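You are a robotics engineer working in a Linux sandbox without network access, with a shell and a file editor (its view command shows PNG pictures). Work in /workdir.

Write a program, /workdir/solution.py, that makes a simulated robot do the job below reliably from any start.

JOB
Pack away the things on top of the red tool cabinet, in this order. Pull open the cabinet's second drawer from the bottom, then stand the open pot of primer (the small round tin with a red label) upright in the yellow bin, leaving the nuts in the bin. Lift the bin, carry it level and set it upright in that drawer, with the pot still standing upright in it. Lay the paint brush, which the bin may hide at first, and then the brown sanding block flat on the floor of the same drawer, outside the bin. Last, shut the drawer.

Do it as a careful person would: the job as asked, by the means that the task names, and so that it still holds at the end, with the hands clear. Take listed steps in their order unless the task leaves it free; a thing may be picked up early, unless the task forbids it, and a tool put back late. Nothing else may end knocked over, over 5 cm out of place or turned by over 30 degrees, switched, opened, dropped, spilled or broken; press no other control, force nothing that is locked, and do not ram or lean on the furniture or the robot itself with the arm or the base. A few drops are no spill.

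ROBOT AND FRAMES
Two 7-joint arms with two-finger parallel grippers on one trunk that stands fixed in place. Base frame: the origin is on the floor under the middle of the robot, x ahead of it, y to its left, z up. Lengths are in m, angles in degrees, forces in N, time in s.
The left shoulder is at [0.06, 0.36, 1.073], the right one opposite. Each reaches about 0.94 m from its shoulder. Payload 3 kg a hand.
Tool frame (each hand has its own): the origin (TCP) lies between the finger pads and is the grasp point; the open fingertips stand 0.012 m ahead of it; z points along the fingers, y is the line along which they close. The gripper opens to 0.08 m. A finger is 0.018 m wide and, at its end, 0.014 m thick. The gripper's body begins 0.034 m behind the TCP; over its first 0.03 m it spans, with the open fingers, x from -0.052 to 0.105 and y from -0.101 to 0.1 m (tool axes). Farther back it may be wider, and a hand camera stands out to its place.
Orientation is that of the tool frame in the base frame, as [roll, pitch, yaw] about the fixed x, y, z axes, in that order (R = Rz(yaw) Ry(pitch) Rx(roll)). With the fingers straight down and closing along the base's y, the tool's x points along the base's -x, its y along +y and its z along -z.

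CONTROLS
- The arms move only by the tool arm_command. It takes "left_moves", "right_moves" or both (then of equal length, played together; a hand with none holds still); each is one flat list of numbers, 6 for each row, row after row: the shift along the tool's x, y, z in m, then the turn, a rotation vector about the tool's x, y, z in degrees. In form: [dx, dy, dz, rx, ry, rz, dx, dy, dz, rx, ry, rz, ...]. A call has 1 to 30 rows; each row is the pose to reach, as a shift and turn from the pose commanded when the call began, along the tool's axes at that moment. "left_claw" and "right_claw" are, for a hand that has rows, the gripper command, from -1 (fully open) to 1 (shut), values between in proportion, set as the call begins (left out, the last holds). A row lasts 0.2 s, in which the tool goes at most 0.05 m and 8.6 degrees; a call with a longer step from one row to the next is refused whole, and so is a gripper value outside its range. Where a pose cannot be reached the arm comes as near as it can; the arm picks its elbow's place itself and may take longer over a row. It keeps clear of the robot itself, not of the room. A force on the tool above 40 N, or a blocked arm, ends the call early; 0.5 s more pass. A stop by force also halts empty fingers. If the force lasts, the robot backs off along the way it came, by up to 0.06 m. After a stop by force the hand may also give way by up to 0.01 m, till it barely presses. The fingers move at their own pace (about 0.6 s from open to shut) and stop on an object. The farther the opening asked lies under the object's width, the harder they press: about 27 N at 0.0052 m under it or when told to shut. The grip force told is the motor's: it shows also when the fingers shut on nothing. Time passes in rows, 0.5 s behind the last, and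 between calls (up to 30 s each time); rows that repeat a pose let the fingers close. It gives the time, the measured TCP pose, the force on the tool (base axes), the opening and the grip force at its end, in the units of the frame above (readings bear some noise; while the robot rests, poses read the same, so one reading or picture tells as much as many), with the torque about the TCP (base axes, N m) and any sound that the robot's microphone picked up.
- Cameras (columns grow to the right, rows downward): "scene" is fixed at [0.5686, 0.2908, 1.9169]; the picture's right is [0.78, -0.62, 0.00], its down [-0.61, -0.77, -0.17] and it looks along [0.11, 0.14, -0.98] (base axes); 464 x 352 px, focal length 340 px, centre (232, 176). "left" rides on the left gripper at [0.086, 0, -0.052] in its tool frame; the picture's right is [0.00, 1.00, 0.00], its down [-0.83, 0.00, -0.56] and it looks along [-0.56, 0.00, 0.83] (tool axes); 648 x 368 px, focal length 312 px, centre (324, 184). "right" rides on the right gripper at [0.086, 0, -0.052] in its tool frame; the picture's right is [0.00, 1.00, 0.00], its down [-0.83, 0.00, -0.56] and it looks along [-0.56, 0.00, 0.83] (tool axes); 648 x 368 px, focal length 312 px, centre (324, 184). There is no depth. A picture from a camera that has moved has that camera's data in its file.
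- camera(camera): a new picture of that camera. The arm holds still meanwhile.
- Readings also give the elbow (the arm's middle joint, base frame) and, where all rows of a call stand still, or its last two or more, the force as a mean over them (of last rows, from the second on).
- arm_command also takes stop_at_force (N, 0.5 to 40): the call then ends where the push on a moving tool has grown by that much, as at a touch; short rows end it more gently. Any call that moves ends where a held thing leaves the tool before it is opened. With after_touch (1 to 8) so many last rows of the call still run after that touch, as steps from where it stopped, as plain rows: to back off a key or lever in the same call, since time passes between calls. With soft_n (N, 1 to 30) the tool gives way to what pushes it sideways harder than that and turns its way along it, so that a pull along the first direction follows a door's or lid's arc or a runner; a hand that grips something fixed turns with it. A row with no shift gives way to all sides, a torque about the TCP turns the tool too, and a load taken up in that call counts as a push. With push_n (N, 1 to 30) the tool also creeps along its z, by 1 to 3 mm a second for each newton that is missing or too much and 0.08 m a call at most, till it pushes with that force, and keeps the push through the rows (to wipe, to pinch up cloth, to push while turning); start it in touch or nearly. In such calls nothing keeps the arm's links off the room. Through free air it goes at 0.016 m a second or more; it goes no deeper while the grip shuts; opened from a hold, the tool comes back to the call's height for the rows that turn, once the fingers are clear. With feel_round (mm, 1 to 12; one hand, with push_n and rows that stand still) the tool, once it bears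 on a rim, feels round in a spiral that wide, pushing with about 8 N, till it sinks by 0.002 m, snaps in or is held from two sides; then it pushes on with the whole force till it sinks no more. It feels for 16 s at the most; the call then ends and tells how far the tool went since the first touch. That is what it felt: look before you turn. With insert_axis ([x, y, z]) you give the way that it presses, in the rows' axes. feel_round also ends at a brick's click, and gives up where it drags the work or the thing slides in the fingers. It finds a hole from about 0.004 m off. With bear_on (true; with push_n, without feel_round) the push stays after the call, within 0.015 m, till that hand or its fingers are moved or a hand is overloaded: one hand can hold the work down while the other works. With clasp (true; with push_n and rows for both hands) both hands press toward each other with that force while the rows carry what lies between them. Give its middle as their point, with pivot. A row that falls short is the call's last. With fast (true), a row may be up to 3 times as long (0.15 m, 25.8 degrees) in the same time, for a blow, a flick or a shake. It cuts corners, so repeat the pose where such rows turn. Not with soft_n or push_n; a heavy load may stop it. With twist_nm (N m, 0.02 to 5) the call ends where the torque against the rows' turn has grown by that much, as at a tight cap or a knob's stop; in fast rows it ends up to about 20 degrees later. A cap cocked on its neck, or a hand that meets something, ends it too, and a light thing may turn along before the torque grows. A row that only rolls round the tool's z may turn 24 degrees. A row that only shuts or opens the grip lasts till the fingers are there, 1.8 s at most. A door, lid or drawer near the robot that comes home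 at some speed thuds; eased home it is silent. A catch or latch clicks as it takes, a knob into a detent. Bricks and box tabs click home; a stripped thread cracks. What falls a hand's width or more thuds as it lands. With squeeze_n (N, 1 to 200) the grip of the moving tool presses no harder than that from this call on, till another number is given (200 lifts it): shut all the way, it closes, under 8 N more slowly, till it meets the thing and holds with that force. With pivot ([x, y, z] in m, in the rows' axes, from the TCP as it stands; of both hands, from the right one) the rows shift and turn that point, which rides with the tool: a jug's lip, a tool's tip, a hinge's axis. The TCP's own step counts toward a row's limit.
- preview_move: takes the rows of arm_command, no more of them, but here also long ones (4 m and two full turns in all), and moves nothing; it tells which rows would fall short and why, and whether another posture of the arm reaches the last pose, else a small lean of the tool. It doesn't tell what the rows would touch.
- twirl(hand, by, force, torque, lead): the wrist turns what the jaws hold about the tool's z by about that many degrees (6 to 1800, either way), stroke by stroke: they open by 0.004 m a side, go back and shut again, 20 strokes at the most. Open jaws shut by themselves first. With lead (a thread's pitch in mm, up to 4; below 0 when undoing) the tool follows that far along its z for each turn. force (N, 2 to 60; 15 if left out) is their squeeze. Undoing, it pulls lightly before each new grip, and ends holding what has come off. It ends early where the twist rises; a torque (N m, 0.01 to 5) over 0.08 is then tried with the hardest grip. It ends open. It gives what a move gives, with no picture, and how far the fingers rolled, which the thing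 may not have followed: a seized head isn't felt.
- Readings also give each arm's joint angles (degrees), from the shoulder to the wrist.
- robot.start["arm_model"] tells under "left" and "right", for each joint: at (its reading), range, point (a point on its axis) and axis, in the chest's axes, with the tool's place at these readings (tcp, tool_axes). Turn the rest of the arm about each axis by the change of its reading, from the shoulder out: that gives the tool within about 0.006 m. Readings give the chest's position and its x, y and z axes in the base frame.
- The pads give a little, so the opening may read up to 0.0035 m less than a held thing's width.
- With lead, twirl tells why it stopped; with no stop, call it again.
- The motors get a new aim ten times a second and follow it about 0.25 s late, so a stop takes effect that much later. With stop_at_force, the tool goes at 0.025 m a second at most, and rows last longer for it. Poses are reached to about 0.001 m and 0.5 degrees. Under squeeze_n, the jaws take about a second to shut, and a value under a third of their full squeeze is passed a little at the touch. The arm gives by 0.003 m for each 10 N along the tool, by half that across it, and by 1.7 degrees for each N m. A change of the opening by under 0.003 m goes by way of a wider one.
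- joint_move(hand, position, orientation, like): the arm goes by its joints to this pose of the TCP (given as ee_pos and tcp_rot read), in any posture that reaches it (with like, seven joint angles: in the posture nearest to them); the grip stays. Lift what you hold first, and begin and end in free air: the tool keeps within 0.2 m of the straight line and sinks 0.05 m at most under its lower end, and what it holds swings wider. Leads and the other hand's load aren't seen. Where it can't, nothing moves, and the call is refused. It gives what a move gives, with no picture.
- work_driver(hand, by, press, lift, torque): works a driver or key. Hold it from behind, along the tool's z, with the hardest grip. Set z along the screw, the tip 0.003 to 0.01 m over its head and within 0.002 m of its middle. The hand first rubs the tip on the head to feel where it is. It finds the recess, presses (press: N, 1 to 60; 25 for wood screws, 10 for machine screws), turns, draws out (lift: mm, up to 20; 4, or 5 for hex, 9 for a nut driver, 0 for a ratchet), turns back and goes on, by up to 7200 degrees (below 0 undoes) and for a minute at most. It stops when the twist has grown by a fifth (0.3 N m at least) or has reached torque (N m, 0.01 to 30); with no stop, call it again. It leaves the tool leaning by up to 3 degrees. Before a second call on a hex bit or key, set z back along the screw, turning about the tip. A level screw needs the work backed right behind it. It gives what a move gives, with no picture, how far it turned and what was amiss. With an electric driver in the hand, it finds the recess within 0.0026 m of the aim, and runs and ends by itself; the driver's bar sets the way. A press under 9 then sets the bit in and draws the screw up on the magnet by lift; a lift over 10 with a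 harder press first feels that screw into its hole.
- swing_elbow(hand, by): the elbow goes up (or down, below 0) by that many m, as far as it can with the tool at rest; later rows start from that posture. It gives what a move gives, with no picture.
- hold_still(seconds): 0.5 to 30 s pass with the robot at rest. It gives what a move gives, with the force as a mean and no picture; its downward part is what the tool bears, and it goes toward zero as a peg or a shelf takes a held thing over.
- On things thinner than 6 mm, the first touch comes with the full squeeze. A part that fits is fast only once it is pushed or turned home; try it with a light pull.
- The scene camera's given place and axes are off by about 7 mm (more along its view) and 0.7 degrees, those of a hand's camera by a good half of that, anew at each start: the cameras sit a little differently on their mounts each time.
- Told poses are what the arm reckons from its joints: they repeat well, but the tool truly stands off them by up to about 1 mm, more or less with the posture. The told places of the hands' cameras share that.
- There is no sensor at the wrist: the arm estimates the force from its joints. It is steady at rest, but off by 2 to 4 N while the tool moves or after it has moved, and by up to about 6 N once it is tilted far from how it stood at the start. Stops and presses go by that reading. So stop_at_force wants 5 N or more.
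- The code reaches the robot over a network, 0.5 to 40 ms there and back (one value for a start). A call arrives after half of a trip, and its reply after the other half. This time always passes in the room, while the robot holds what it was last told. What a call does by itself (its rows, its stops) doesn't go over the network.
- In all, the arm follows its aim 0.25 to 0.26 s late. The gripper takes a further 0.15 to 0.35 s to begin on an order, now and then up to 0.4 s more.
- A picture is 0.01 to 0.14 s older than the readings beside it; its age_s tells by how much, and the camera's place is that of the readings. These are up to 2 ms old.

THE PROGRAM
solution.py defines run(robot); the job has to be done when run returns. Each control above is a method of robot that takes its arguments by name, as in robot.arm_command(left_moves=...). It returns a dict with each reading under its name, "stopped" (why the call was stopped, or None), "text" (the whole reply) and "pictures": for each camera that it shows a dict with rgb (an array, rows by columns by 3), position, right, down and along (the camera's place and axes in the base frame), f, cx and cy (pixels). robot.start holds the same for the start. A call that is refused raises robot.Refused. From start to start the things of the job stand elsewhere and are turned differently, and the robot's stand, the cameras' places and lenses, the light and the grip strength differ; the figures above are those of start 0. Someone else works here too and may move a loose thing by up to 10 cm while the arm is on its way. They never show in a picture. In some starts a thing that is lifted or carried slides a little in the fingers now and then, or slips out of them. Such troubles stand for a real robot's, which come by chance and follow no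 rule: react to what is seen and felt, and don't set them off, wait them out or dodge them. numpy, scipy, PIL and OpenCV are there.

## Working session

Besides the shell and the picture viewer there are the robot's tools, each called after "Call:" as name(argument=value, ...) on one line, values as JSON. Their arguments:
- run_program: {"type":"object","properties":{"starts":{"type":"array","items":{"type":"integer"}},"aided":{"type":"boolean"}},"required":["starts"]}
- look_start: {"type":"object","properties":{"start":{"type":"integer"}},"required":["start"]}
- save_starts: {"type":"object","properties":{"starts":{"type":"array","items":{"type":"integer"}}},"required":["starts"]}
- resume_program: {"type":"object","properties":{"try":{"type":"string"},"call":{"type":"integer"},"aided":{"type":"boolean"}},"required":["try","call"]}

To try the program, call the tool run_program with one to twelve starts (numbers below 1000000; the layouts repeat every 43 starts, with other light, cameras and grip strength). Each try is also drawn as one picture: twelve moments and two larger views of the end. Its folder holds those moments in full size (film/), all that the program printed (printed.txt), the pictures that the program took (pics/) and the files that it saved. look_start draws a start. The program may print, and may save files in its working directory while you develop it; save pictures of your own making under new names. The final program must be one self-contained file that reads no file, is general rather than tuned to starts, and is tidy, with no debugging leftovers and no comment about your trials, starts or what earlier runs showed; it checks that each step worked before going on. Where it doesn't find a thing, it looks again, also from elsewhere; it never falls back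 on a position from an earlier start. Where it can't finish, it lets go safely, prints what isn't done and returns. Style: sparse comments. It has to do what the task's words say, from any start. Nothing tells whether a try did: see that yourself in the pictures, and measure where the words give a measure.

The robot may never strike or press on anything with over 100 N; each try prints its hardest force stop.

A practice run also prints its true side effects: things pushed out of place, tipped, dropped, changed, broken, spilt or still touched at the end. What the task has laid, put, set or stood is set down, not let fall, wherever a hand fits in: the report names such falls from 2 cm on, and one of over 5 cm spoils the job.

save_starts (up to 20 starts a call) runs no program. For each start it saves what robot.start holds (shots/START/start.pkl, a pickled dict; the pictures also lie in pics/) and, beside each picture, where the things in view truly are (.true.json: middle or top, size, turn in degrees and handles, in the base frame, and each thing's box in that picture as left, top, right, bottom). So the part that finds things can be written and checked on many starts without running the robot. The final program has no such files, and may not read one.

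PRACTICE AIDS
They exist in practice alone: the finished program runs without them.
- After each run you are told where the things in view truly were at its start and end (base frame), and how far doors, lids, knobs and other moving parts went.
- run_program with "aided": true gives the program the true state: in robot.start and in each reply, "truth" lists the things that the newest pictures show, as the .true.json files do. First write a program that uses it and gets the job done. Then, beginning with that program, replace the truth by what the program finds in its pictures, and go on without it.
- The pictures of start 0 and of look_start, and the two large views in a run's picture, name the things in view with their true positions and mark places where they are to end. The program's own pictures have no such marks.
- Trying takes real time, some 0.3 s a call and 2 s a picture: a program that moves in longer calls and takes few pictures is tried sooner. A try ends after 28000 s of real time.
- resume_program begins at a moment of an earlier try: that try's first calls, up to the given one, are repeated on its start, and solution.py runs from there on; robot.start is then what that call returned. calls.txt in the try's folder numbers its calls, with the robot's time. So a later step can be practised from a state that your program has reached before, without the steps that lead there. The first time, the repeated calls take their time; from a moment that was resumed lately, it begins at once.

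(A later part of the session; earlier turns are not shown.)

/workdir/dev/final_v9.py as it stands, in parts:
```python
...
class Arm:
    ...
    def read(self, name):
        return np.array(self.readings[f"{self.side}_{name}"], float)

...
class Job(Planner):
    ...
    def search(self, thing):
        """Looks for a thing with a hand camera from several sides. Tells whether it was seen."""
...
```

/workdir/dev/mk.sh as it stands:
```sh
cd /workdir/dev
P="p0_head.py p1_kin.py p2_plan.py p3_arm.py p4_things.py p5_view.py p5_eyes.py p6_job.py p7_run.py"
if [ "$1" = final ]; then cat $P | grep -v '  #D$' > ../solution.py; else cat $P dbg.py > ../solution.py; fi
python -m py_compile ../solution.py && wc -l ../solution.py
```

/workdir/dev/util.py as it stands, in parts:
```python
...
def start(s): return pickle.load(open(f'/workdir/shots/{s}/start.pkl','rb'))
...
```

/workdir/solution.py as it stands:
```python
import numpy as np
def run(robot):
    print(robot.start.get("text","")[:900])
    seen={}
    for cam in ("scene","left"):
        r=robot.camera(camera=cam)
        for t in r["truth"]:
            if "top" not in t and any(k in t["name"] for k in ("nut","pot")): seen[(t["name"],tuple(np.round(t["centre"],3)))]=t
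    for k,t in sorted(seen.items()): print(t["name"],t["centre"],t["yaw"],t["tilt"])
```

Call:
resume_program(try="038_start208", call=112, aided=true)

```text
start 208: the program ran to its end; ended at 199 s after 2 calls; force stops 0; side effects: bin nut tipped; bin nut was pushed out of place; picture: runs/040_start208/film.png
truly, at the start (base frame, m): fifth tool cabinet drawer middle [0.715, 0.25, 0.433], slid to 0.0 (shut 0.0, open 0.375); primer pot middle [0.676, 0.001, 0.997], turned -18.0 degrees; nut bin top [0.71, 0.25, 0.964], turned -180.0 degrees; nut bin middle [0.71, 0.25, 1.022], turned -180.0 degrees; paint brush middle [0.926, 0.192, 0.968], turned 128.0 degrees; sanding block middle [0.828, 0.47, 0.975], turned 160.0 degrees; nut middle [0.703, 0.181, 0.968], turned 16.0 degrees; nut middle [0.716, 0.213, 0.968], turned 42.0 degrees; nut middle [0.742, 0.222, 0.968], turned 26.0 degrees; nut middle [0.71, 0.301, 0.968], turned 1.0 degrees; nut middle [0.707, 0.258, 0.968], turned 42.0 degrees; nut middle [0.749, 0.269, 0.968], turned 14.0 degrees; nut middle [0.757, 0.299, 0.968], turned 51.0 degrees
truly, at the end (base frame, m): fifth tool cabinet drawer middle [0.347, 0.25, 0.433], slid to 0.3684 (shut 0.0, open 0.375); primer pot middle [0.736, 0.251, 1.009], turned -60.0 degrees; nut bin middle [0.717, 0.252, 1.022], turned -180.0 degrees; fifth tool cabinet drawer inside top [0.443, 0.25, 0.366], turned -90.0 degrees; paint brush middle [0.926, 0.192, 0.968], turned 128.0 degrees; sanding block middle [0.828, 0.47, 0.975], turned 160.0 degrees; nut middle [0.694, 0.217, 0.968], turned 55.0 degrees; nut middle [0.689, 0.183, 0.968], turned 38.0 degrees; nut middle [0.739, 0.303, 0.968], turned -9.0 degrees; nut middle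 [0.747, 0.181, 0.968], turned 16.0 degrees; nut middle [0.778, 0.304, 0.968], turned 30.0 degrees; nut middle [0.779, 0.174, 0.968], turned 30.0 degrees; top tool cabinet drawer middle [0.721, 0.25, 0.872], slid to 0.0 (shut 0.0, open 0.375); second tool cabinet drawer middle [0.721, 0.25, 0.779], slid to 0.0 (shut 0.0, open 0.375); third tool cabinet drawer middle [0.721, 0.25, 0.685], slid to 0.0 (shut 0.0, open 0.375)
truly, parts that move: fifth tool cabinet drawer slides from 0 (shut) to 375 (open) mm: 0 at the start, 0 to 368.4 on the way, 368.4 at the end; top tool cabinet drawer slides from 0 (shut) to 375 (open) mm: 0 at the start, 0 to 0 on the way, 0 at the end; second tool cabinet drawer slides from 0 (shut) to 375 (open) mm: 0 at the start, 0 to 0 on the way, 0 at the end; third tool cabinet drawer slides from 0 (shut) to 375 (open) mm: 0 at the start, 0 to 0 on the way, 0 at the end
clock: 198.7
left_ee_pos: [0.62, 0.2539, 1.1214]
left_tcp_rot: [163.9, 0.0, 89.8]
left_ft_force: [-0.6, 0.9, 0.2]
left_ft_torque: [-0.15, -0.1, 0.03]
left_grip_width: 0.0
left_finger_force: 15.6
left_joint angles: [114.1, -72.2, -67.8, 116.5, -77.2, 91.7, -35.1]
left_elbow: [0.249, 0.5949, 1.1989]
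right_ee_pos: [0.237, -0.3123, 1.1993]
right_tcp_rot: [180.0, 0.1, -165.0]
right_ft_force: [0.2, 2.0, -0.5]
right_ft_torque: [-0.2, 0.06, 0.08]
right_grip_width: 0.08
right_finger_force: 0.0
right_joint angles: [14.6, -70.0, 0.2, 150.1, 0.2, 99.9, -0.3]
right_elbow: [-0.2, -0.4271, 1.2579]
left joints allow a turn about the tool's z of: [170.0, -180.0]
chest position: [0.0001, 0.0001, 1.073]
chest axes: [[1.0, 0.0, 0.0], [0.0, 1.0, 0.0], [0.0, 0.0, 1.0]]
stopped in row 3 (left hand): the held thing left the tool; the commanded pose is now the measured one
nut [0.663, 0.313, 0.968] 149.0 180
nut [0.689, 0.183, 0.968] 38.0 0
nut [0.69, 0.262, 0.968] 48.0 0
nut [0.694, 0.217, 0.968] 55.0 0
nut [0.739, 0.303, 0.968] -9.0 0
nut [0.747, 0.181, 0.968] 16.0 0
nut [0.778, 0.304, 0.968] 30.0 0
nut [0.779, 0.174, 0.968] 30.0 0
nut bin [0.717, 0.252, 1.022] -180.0 0
primer pot [0.736, 0.251, 1.009] -60.0 0
```

```bash
cd /workdir && cp dev/final_v9.py solution.py && cat > dev/q9.py <<'E'
import glob,re,os,collections
import numpy as np
rows=[]
for d in sorted(glob.glob('/workdir/runs/0*_start*')):
    if not os.path.exists(d+'/log.txt') or int(os.path.basename(d)[:3])<18: continue
    cur=None; st=0; L=open(d+'/log.txt').read().split('\n'); rec=None
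    for l in L:
        if l.startswith('PLAN'): cur=l.split()[1]; rec=None
        m=re.search(r'claw=1.0.*squeeze_n=200.* w([0-9.]+) ([0-9.]+) q',l) or re.search(r'squeeze_n=200.*claw=1.0.* w([0-9.]+) ([0-9.]+) q',l)
        if m and cur and 'soft' not in l and float(m.group(1))>.001:
            rec=[os.path.basename(d),cur,float(m.group(2)),None]; rows.append(rec)
        if 'left the tool' in l and rec: rec[3]=l.strip()[:150]; rec=None
        if l.startswith('OUT'): cur=None; rec=None
for th in ('pot','bin','brush','sanding'):
    R=[r for r in rows if r[1]==th]; s=np.array([r[2] for r in R]); lost=np.array([r[3] is not None for r in R])
    print(th,len(R),'lost',lost.sum(),[(lo,hi,int(((s>=lo)&(s<hi)).sum()),int(lost[(s>=lo)&(s<hi)].sum())) for lo,hi in((0,24),(24,28),(28,33),(33,60))])
    if th in('pot','bin'):
        for r in R:
            if r[3]: print('   ',r)
E
python dev/q9.py
```

```text
pot 74 lost 1 [(0, 24, 9, 0), (24, 28, 4, 0), (28, 33, 26, 1), (33, 60, 35, 0)]
    ['036_start188', 'pot', 31.8, '#108 154.6 l arm_c moves=7 p[0.805, 0.027, 1.172] F[-0.9, -0.2, -0.3] T[-0.09, -0.12, 0.01] w0.0 23.1 q[34, 46, -17, 43, 3, 72, -156] STOP row 7: the ']
bin 68 lost 1 [(0, 24, 9, 0), (24, 28, 9, 0), (28, 33, 20, 0), (33, 60, 30, 1)]
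    ['033_start163', 'bin', 38.8, '#160 251.0 l arm_c moves=10 p[0.529, 0.022, 1.125] F[-1.5, -0.2, -1.0] T[-0.16, 0.1, 0.07] w0.0 30.1 q[115, 40, -97, 108, 40, 77, 91] STOP row 9: the ']
brush 66 lost 12 [(0, 24, 10, 2), (24, 28, 8, 1), (28, 33, 24, 7), (33, 60, 24, 2)]
sanding 94 lost 3 [(0, 24, 12, 0), (24, 28, 8, 0), (28, 33, 29, 1), (33, 60, 45, 2)]
```

```bash
cd /workdir && cat > dev/q10.py <<'E'
import glob,re,os,collections
import numpy as np
rows=[]
for d in sorted(glob.glob('/workdir/runs/0*_start*')):
    if not os.path.exists(d+'/log.txt') or int(os.path.basename(d)[:3])<18: continue
    cur=None; L=open(d+'/log.txt').read().split('\n'); rec=None
    for l in L:
        if l.startswith('PLAN'): cur=l.split()[1]; rec=None; g=re.search(r'grasp \[([^\]]*)\] tilt (\S+)',l)
        m=re.search(r'claw=1.0.*squeeze_n=200.* w([0-9.]+) ([0-9.]+) q',l)
        if m and cur and 'soft' not in l and float(m.group(1))>.001:
            rec=dict(d=os.path.basename(d),th=cur,x=float(g.group(1).split()[0]),z=float(g.group(1).split()[2]),tilt=int(g.group(2)),w=m.group(1),f=m.group(2),lost=None,held=[]); rows.append(rec)
        if l.startswith('HELD') and rec: rec['held'].append(re.search(r'slid (\[[^\]]*\])',l).group(1).replace('  ',' '))
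        if 'left the tool' in l and rec: rec['lost']=re.sub(r' F\[.*STOP','',l.strip())[:90]; rec=None
        if l.startswith('OUT'): cur=None; rec=None
for th in ('brush','sanding'):
    R=[r for r in rows if r['th']==th]
    c=collections.Counter((r['x'],r['tilt']) for r in R); l=collections.Counter((r['x'],r['tilt']) for r in R if r['lost'])
    print(th,{k:(l[k],v) for k,v in sorted(c.items())})
    for r in R:
        if r['lost']: print('  ',r['d'],r['x'],r['tilt'],r['w'],r['f'],r['held'],r['lost'])
E
python dev/q10.py
```

```text
brush {(-0.075, -12): (0, 4), (-0.075, 0): (0, 1), (-0.075, 12): (4, 10), (-0.075, 24): (0, 3), (-0.075, 36): (0, 1), (0.035, -12): (0, 2), (0.035, 0): (6, 25), (0.035, 12): (1, 14), (0.035, 24): (1, 4), (0.035, 36): (0, 2)}
   032_start150 -0.075 12 0.0304 20.5 ['[-3. -0. 10.]'] #183 308.0 l arm_c moves=17 p[0.73, 0.237, 1.013] row 7: the held thing left the tool
   033_start156 0.035 0 0.0508 28.3 ['[1. 0. 1.]', '[-1. -0. 2.]', '[-1. -1. 3.]'] #181 305.8 r arm_c moves=21 stop_at_force=5.45 p[0.431, -0.084, 0.395] row 9: the held thi
   033_start159 -0.075 12 0.0304 28.8 ['[1. 1. 1.]'] #213 348.5 l arm_c moves=13 p[0.382, 0.229, 0.735] row 13: the held thing left the tool he
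   034_start157 0.035 0 0.0504 31.7 ['[3. 0. 0.]'] #190 318.4 l arm_c moves=13 p[0.56, 0.454, 1.013] row 12: the held thing left the tool
   034_start157 0.035 0 0.0504 32.1 ['[ 2. -0. -0.]'] #219 387.4 l arm_c moves=12 p[0.463, 0.459, 1.014] row 12: the held thing left the tool he
   034_start168 0.035 0 0.0504 31.1 ['[4. 0. 0.]'] #165 268.0 l arm_c moves=13 p[0.556, 0.193, 1.014] row 10: the held thing left the tool
   034_start168 0.035 0 0.0504 30.8 ['[5. 1. 1.]'] #197 332.4 l arm_c moves=13 p[0.532, 0.187, 1.013] row 9: the held thing left the tool
   035_start181 0.035 0 0.0507 25.9 ['[1. 0. 2.]', '[2. 0. 0.]'] #188 304.9 l arm_c moves=9 p[0.431, 0.261, 0.456] row 8: the held thing left the tool hear
   035_start183 0.035 12 0.0504 42.7 ['[ 0. -0. 1.]'] #174 262.7 r arm_c moves=16 p[0.767, -0.225, 1.016] row 9: the held thing left the tool
   036_start150 -0.075 12 0.0304 20.8 ['[-3. -0. 11.]'] #175 271.7 l arm_c moves=7 p[0.743, 0.237, 1.013] row 4: the held thing left the tool
   037_start194 -0.075 12 0.0304 33.1 ['[1. 2. 1.]'] #161 277.6 l arm_c moves=2 p[0.657, 0.744, 1.034] row 2: the held thing left the tool
   037_start194 0.035 24 0.0506 32.8 ['[ 3. -0. 1.]', '[ 3. -0. 0.]', '[3. 1. 0.]'] #198 347.7 l arm_c moves=29 stop_at_force=5.45 p[0.353, 0.368, 0.398] row 12: the held thi
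sanding {(0.0, -12): (0, 10), (0.0, 0): (2, 44), (0.0, 12): (0, 34), (0.0, 24): (1, 6)}
   032_start133 0.0 0 0.0616 41.7 ['[ 1. -0. -0.]'] #244 411.3 l arm_c moves=13 p[0.534, 0.257, 1.015] row 8: the held thing left the tool
   033_start166 0.0 24 0.0617 33.8 ['[-1. -0. -0.]'] #234 382.1 l arm_c moves=16 p[0.687, 0.157, 1.018] row 16: the held thing left the tool
   035_start187 0.0 0 0.0616 28.3 ['[ 2. -3. 0.]'] #274 448.2 l arm_c moves=13 p[0.509, 0.421, 1.016] row 11: the held thing left the tool
```

```bash
cd /workdir && cat > dev/ver.py <<'E'
import sys,glob,os,json,re,numpy as np
from PIL import Image, ImageDraw
sys.path.insert(0,'/workdir/dev'); import util
ds=sorted(glob.glob('/workdir/runs/%s_start*'%sys.argv[1])); W=Image.new('RGB',(4*330,3*250))
for i,d in enumerate(ds):
    n=int(d.split('start')[1]); fs=sorted(glob.glob(d+'/pics/*.png')); fs=[f for f in fs if not os.path.basename(f).startswith('000')]
    last=max(k for k,f in enumerate(fs) if 'scene' not in f); f=fs[last+2]
    cam=json.load(open(f[:-3]+'json')); o,a=util.cab(n%43); a=np.radians(a); R=np.array([[np.cos(a),-np.sin(a)],[np.sin(a),np.cos(a)]])
    def px(x,y):
        p=np.array([*(o+R@[x,y]),.38])-cam['position']; z=p@cam['along']; return p@cam['right']/z*cam['f']+cam['cx'],p@cam['down']/z*cam['f']+cam['cy']
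    quad=[*px(.1,.36),*px(-.42,.36),*px(-.42,-.36),*px(.1,-.36)]
    im=Image.open(f).convert('RGB').transform((330,250),Image.QUAD,quad,Image.BICUBIC).point(lambda v:int(255*(v/255)**.7))
    ImageDraw.Draw(im).text((3,3),'%d %s'%(n,os.path.basename(f)),fill=(0,255,0)); W.paste(im,(330*(i%4),250*(i//4)))
    calls=[l.split()[-1] for l in open(d+'/calls.txt')]
    s=''.join({'camera':'C','arm_command':'a','joint_move':'j','hold_still':'h'}.get(c,'?') for c in calls)
    print(n,re.sub('j+','-',s)[30:])
W.save('/tmp/ver.png')
E
python dev/ver.py 038
```

```text
203 -CCaaaaaaaCCaaaa-CCa-CCaaaaaaaaaaa-aaaa-CCa-CCaaaaaaa-a-a-aCCaaaa-CCa-CCaaaaa-Ca-CCaaaaa-aaCCaaaa-CCa-aaaaaa-Ca-aaaa-C
204 -CCaaaaaaaCCaaaa-CCa-CCaaaaaaaaaaaaa-aaa-CCa-Caaaa-Ca-CCaaaaaaaaCCaaaa-CCa-CCaaaaaaa-a-aCCa-aaaa-CCa-aaaaaa-Ca-aaaa-C
205 -CCaaaaaaaCCaaaa-Ca-CCaaaaaaCCaaaa-Ca-CCaaaaaaaCCaaaa-CCa-CCaaaaaaa-a-a-aaaaaa-CCa-Caaaa-Ca-CCaCaaaaaaaaCCa-aaaa-CCa-CCaaaaaaa-aCCaaaa-CCa-aaaaaa-Ca-aaaa-C
206 -CCaaaaaaaaCCaaaa-Ca-CCaaaaaaaCCaaaa-CCa-CCaaaaaaaaaaaaaa-CCa-CCaaaaaaaaCCaaaa-CCa-CCaaaaaaaaCCaaaa-CCa-aaaa-C
207 -CCaaaaaaaCCaaaa-Ca-CCaaaaaaaCCaaaa-CCa-CCaaaaaaa-a-aaaaaa-CCa-CCaaaaaCCaaaa-Ca-Caaaa-Ca-CCaaaaaaa-Ca-CCaaaaa-aaaCCaaaa-CCa-CCaaaaaaaaCCaaaa-CCa-aaaaaa-Ca-aaaa-C
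208 -CCaaaaaaaCCaaaa-CCa-CCaaaaaaaa-Ca-CCaaaaaaaaaaaaa-aaaa-CCa-Caaaa-Ca-CCaaaaaa-aa-a-aaCCaaaa-CCa-CCaaaaaaa-Ca-CCaaaaa-aa-a-aCCa-aaa-CCa-aaaaaa-Ca-aaaa-C
209 -CCaaaaaaaCCaaaa-CCa-CCaaaaaaaaa-aaa-aaaa-CCa-CCaaaaaaaaaaaCCaaaa-CCa-CCaaaaaaaaaCCaaaa-CCa-aaaaaa-Ca-aaaa-C
210 -CCaaaaaaaaCCaaaa-Ca-CCaaaaaaCCaaaa-Ca-CCaaaaaaaCCaaaa-CCa-CCaaaaaaaaaaaaaa-CCa-Caaaa-Ca-CCaaaaaCCaaaa-Ca-Caaaa-Ca-CCaaaaaaaaCCaaaa-CCa-CCaaaaaaaa-CCa-aaaa-CCa-aaaa-C
211 -CCaaaaaaaCCaaaa-CCa-CCaaaaaaaaaaaaaa-CCa-Caaaa-Ca-CCaaaaaaaaCCaaaa-CCa-CCaaaaaaaaaCCaa-aaa-CCa-aaaaaa-Ca-aaaa-C
212 -CCaaaaaaaaCCaaaa-Ca-CCaaaaaaaCCaaaa-CCa-CCaaaaaaaaaa-aa-aaa-CCa-Caaaa-Ca-CCaaaaaaaaCCaaaa-CCa-CCaaaaaaaaCCaaaa-CCa-aaaaaa-Ca-aaaa-C
213 -CCaaaaaaCCaaaa-Ca-CCaaaaaaaaCCaaaa-CCa-CCaaaaaaa-aa-aaaaaaa-CCa-CCaaaaaCCaaaa-Ca-Caaaa-Ca-CCaaaaaaaaaaCCaaaa-CCa-CCaaaaaaa-aaCCaaaa-CCa-aaaaaa-Ca-aaaa-C
214 -CCaaaaaaaaCCaaaa-Ca-CCaaaaaaaaa-Ca-CCaaaaaaCCaaaa-Ca-CCaaaaaaaCCaaaa-CCa-CCaaaaaaaaaaa-aaaa-CCa-CCaaaaaaaaaCCaaaa-CCa-CCaaaaaaa-aCCaaaa-CCa-aaaaaa-Ca-aaaa-C
```

View /tmp/ver.png

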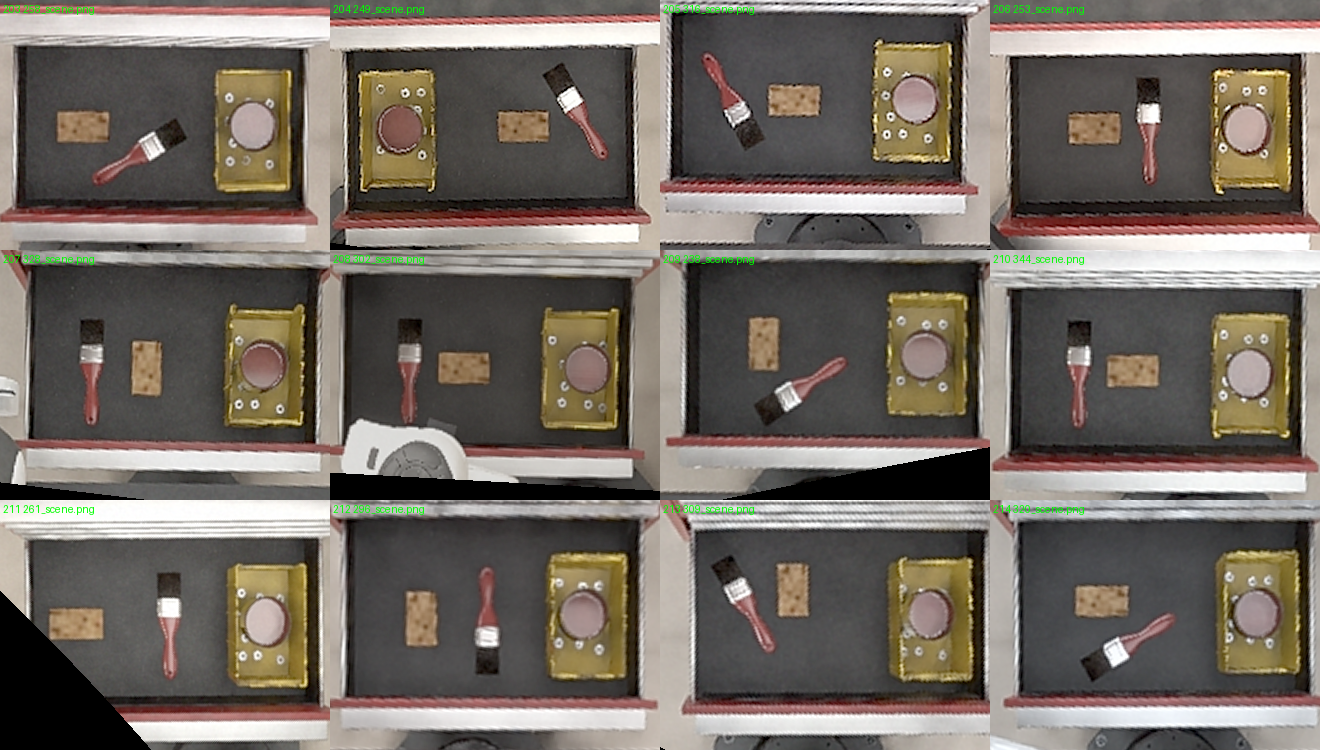

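```bash
cd /workdir && cat > dev/intr.py <<'E'
import sys,glob,re
for d in sorted(glob.glob('/workdir/runs/%s_start*'%sys.argv[1])):
    L=[l.split() for l in open(d+'/calls.txt')]
    s=''.join({'camera':'C','arm_command':'a','joint_move':'j','hold_still':'h'}.get(l[-1],'?') for l in L)
    for m in re.finditer(r'jCC(a[aj]*)Ca',s):
        k=m.group(1)
        if re.match(r'a{4}',k) and s[m.end()-3]=='j' and m.start()>60:
            e=m.start(1)+len(k.rstrip('j'))
            print(d[-8:],m.start(1)+1,e,k,[round(float(L[i][1])-float(L[i-1][1]),1) for i in range(m.start(1),e)])
E
python dev/intr.py 038; cat > solution.py <<'E'
def run(robot):
    print([l for l in robot.start.get("text","").split("\n") if any(k in l for k in ("ee_pos","stopped","heard","grip_width","finger_force","ft_force"))])
E
```

```text
start203 182 186 aaaaajjjjj [3.0, 2.3, 0.8, 1.3, 1.2]
start207 214 220 aaaaaaajjjj [2.5, 2.9, 1.9, 1.5, 3.6, 2.1, 1.3]
start208 107 114 aaaaaaaajjj [3.5, 1.5, 3.2, 2.0, 2.7, 2.3, 2.5, 1.3]
start208 219 225 aaaaaaajjjj [1.9, 3.2, 1.8, 1.3, 4.4, 2.0, 1.3]
start214 121 129 aaaaaaaaajjjjj [2.6, 1.8, 2.9, 1.8, 1.3, 1.8, 1.8, 1.8, 1.1]
```

Call:
resume_program(try="038_start214", call=126)

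```text
start 214: the program ran to its end; ended at 242 s after 0 calls; force stops 0; side effects: primer pot is still touched; picture: runs/041_start214/film.png
truly, at the start (base frame, m): fifth tool cabinet drawer middle [0.715, 0.05, 0.433], slid to 0.0 (shut 0.0, open 0.375); primer pot middle [0.809, -0.175, 0.997], turned 1.0 degrees; nut bin top [0.71, 0.05, 0.964], turned -180.0 degrees; nut bin middle [0.71, 0.05, 1.022], turned -180.0 degrees; paint brush middle [0.911, 0.195, 0.968], turned -66.0 degrees; sanding block middle [0.71, 0.247, 0.975], turned 80.0 degrees; nut middle [0.756, -0.028, 0.968], turned 41.0 degrees; nut middle [0.742, 0.022, 0.968], turned 26.0 degrees; nut middle [0.749, 0.069, 0.968], turned 14.0 degrees; nut middle [0.757, 0.099, 0.968], turned 51.0 degrees; top tool cabinet drawer middle [0.721, 0.05, 0.872], slid to 0.0 (shut 0.0, open 0.375)
truly, at the end (base frame, m): fifth tool cabinet drawer middle [0.348, 0.05, 0.433], slid to 0.3673 (shut 0.0, open 0.375); primer pot middle [0.814, -0.179, 0.997], turned -9.0 degrees; nut bin top [0.762, -0.004, 0.964], turned -90.0 degrees; nut bin middle [0.762, -0.004, 1.022], turned -90.0 degrees; fifth tool cabinet drawer inside top [0.444, 0.05, 0.366], turned -90.0 degrees; paint brush middle [0.911, 0.195, 0.968], turned -66.0 degrees; sanding block middle [0.71, 0.247, 0.975], turned 80.0 degrees; nut middle [0.714, 0.043, 0.968], turned 141.0 degrees; top tool cabinet drawer middle [0.721, 0.05, 0.872], slid to 0.0 (shut 0.0, open 0.375); second tool cabinet drawer middle [0.721, 0.05, 0.779], slid to 0.0 (shut 0.0, open 0.375); third tool cabinet drawer middle [0.721, 0.05, 0.685], slid to 0.0 (shut 0.0, open 0.375)
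truly, parts that move: fifth tool cabinet drawer slides from 0 (shut) to 375 (open) mm: 0 at the start, 0 to 367.3 on the way, 367.3 at the end; top tool cabinet drawer slides from 0 (shut) to 375 (open) mm: 0 at the start, 0 to 0 on the way, 0 at the end; second tool cabinet drawer slides from 0 (shut) to 375 (open) mm: 0 at the start, 0 to 0 on the way, 0 at the end; third tool cabinet drawer slides from 0 (shut) to 375 (open) mm: 0 at the start, 0 to 0 on the way, 0 at the end; fourth tool cabinet drawer slides from 0 (shut) to 375 (open) mm: 0 at the start, 0 to 0 on the way, 0 at the end; bottom tool cabinet drawer slides from 0 (shut) to 375 (open) mm: 0 at the start, 0 to 0 on the way, 0 at the end
['left_ee_pos: [0.237, 0.3127, 1.1993]', 'left_ft_force: [0.9, -0.5, 0.8]', 'left_grip_width: 0.0', 'left_finger_force: 22.3', 'right_ee_pos: [0.7706, -0.2019, 1.0353]', 'right_ft_force: [-0.6, -0.5, -0.5]', 'right_grip_width: 0.0028', 'right_finger_force: 30.8', "stopped in row 6 (right hand): the force on the tool changed by as much as was asked; the commanded pose now lies on the row's line, as far along as the tool got"]
```

Call:
resume_program(try="038_start214", call=125)

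```text
start 214: the program ran to its end; ended at 240 s after 0 calls; force stops 0; side effects: primer pot is still touched; picture: runs/042_start214/film.png
truly, at the start (base frame, m): fifth tool cabinet drawer middle [0.715, 0.05, 0.433], slid to 0.0 (shut 0.0, open 0.375); primer pot middle [0.809, -0.175, 0.997], turned 1.0 degrees; nut bin top [0.71, 0.05, 0.964], turned -180.0 degrees; nut bin middle [0.71, 0.05, 1.022], turned -180.0 degrees; paint brush middle [0.911, 0.195, 0.968], turned -66.0 degrees; sanding block middle [0.71, 0.247, 0.975], turned 80.0 degrees; nut middle [0.756, -0.028, 0.968], turned 41.0 degrees; nut middle [0.742, 0.022, 0.968], turned 26.0 degrees; nut middle [0.749, 0.069, 0.968], turned 14.0 degrees; nut middle [0.757, 0.099, 0.968], turned 51.0 degrees; top tool cabinet drawer middle [0.721, 0.05, 0.872], slid to 0.0 (shut 0.0, open 0.375)
truly, at the end (base frame, m): fifth tool cabinet drawer middle [0.348, 0.05, 0.433], slid to 0.3673 (shut 0.0, open 0.375); primer pot middle [0.814, -0.179, 0.998], turned -9.0 degrees; nut bin top [0.762, -0.004, 0.964], turned -90.0 degrees; nut bin middle [0.762, -0.004, 1.022], turned -90.0 degrees; fifth tool cabinet drawer inside top [0.444, 0.05, 0.366], turned -90.0 degrees; paint brush middle [0.911, 0.195, 0.968], turned -66.0 degrees; sanding block middle [0.71, 0.247, 0.975], turned 80.0 degrees; nut middle [0.714, 0.043, 0.968], turned 141.0 degrees; top tool cabinet drawer middle [0.721, 0.05, 0.872], slid to 0.0 (shut 0.0, open 0.375); second tool cabinet drawer middle [0.721, 0.05, 0.779], slid to 0.0 (shut 0.0, open 0.375); third tool cabinet drawer middle [0.721, 0.05, 0.685], slid to 0.0 (shut 0.0, open 0.375)
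truly, parts that move: fifth tool cabinet drawer slides from 0 (shut) to 375 (open) mm: 0 at the start, 0 to 367.3 on the way, 367.3 at the end; top tool cabinet drawer slides from 0 (shut) to 375 (open) mm: 0 at the start, 0 to 0 on the way, 0 at the end; second tool cabinet drawer slides from 0 (shut) to 375 (open) mm: 0 at the start, 0 to 0 on the way, 0 at the end; third tool cabinet drawer slides from 0 (shut) to 375 (open) mm: 0 at the start, 0 to 0 on the way, 0 at the end; fourth tool cabinet drawer slides from 0 (shut) to 375 (open) mm: 0 at the start, 0 to 0 on the way, 0 at the end; bottom tool cabinet drawer slides from 0 (shut) to 375 (open) mm: 0 at the start, 0 to 0 on the way, 0 at the end
['left_ee_pos: [0.237, 0.3127, 1.1993]', 'left_ft_force: [1.5, -0.6, 0.6]', 'left_grip_width: 0.0', 'left_finger_force: 22.3', 'right_ee_pos: [0.7711, -0.2018, 1.0361]', 'right_ft_force: [-0.7, 0.4, -2.1]', 'right_grip_width: 0.0028', 'right_finger_force: 30.8']
```

```bash
cd /workdir && cat > dev/q11.py <<'E'
import glob,re,os,collections
import numpy as np
R=collections.defaultdict(list)
for d in sorted(glob.glob('/workdir/runs/03*_start*')):
    if not os.path.exists(d+'/log.txt'): continue
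    L=open(d+'/log.txt').read().split('\n')
    for i,l in enumerate(L):
        if l.startswith('HELD lifted'):
            th=l.split()[2]
            try:
                a,b=[float(re.search(r' F\[[^,]*,[^,]*, ([^\]]*)\]',L[i-k]).group(1)) for k in (2,1)]
            except Exception: continue
            R[th].append((round(a-b,1),a,b,os.path.basename(d)))
for th in ('pot','bin'):
    print(th,len(R[th]),[r[0] for r in sorted(R[th])]); print(sorted(R[th])[:6])
E
python dev/q11.py; grep -c "NOT LIFTED" runs/03[5-7]*/log.txt | grep -v ":0"
```

```text
pot 90 [1.0, 2.6, 2.7, 2.8, 2.8, 2.9, 2.9, 3.1, 3.3, 3.5, 3.5, 3.8, 3.8, 3.8, 4.0, 4.0, 4.0, 4.0, 4.1, 4.1, 4.1, 4.2, 4.2, 4.2, 4.2, 4.3, 4.3, 4.5, 4.5, 4.6, 4.7, 4.7, 4.8, 4.8, 4.8, 4.9, 5.0, 5.0, 5.0, 5.1, 5.1, 5.1, 5.2, 5.2, 5.2, 5.2, 5.2, 5.3, 5.4, 5.5, 5.5, 5.7, 5.7, 5.8, 5.8, 5.8, 5.8, 5.8, 5.8, 5.9, 5.9, 6.0, 6.0, 6.1, 6.1, 6.1, 6.2, 6.2, 6.2, 6.3, 6.5, 6.5, 6.6, 6.6, 6.7, 6.7, 6.7, 6.7, 6.8, 6.9, 7.0, 7.0, 7.4, 7.6, 8.1, 8.1, 8.3, 9.0, 9.2, 9.8]
[(1.0, 0.3, -0.7, '035_start188'), (2.6, 0.4, -2.2, '031_start95'), (2.7, -1.0, -3.7, '031_start95'), (2.8, -1.5, -4.3, '034_start159'), (2.8, 2.2, -0.6, '036_start167'), (2.9, -1.3, -4.2, '034_start157')]
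bin 82 [-1.7, 3.7, 3.8, 4.2, 4.6, 4.7, 5.1, 5.5, 5.7, 5.7, 5.8, 6.0, 6.1, 6.4, 6.9, 7.0, 7.2, 7.5, 7.5, 7.8, 7.9, 7.9, 8.0, 8.1, 8.3, 8.4, 8.5, 8.5, 8.6, 8.6, 8.6, 8.7, 8.8, 8.8, 8.8, 8.8, 8.9, 9.0, 9.0, 9.0, 9.0, 9.1, 9.1, 9.2, 9.2, 9.2, 9.3, 9.3, 9.4, 9.4, 9.5, 9.5, 9.5, 9.6, 9.7, 9.7, 9.7, 9.8, 9.8, 9.9, 9.9, 10.0, 10.0, 10.1, 10.1, 10.1, 10.2, 10.2, 10.2, 10.2, 10.3, 10.3, 10.3, 10.4, 10.7, 10.7, 10.8, 10.9, 11.1, 11.3, 11.8, 11.8]
[(-1.7, -0.6, 1.1, '033_start157'), (3.7, -0.1, -3.8, '031_start101'), (3.8, 0.4, -3.4, '036_start167'), (4.2, 0.0, -4.2, '036_start188'), (4.6, 0.6, -4.0, '037_start202'), (4.7, 1.6, -3.1, '034_start167')]
runs/035_start188/log.txt:1
```

```bash
cd /workdir && bash dev/mk.sh
```

```text
2014 ../solution.py
```

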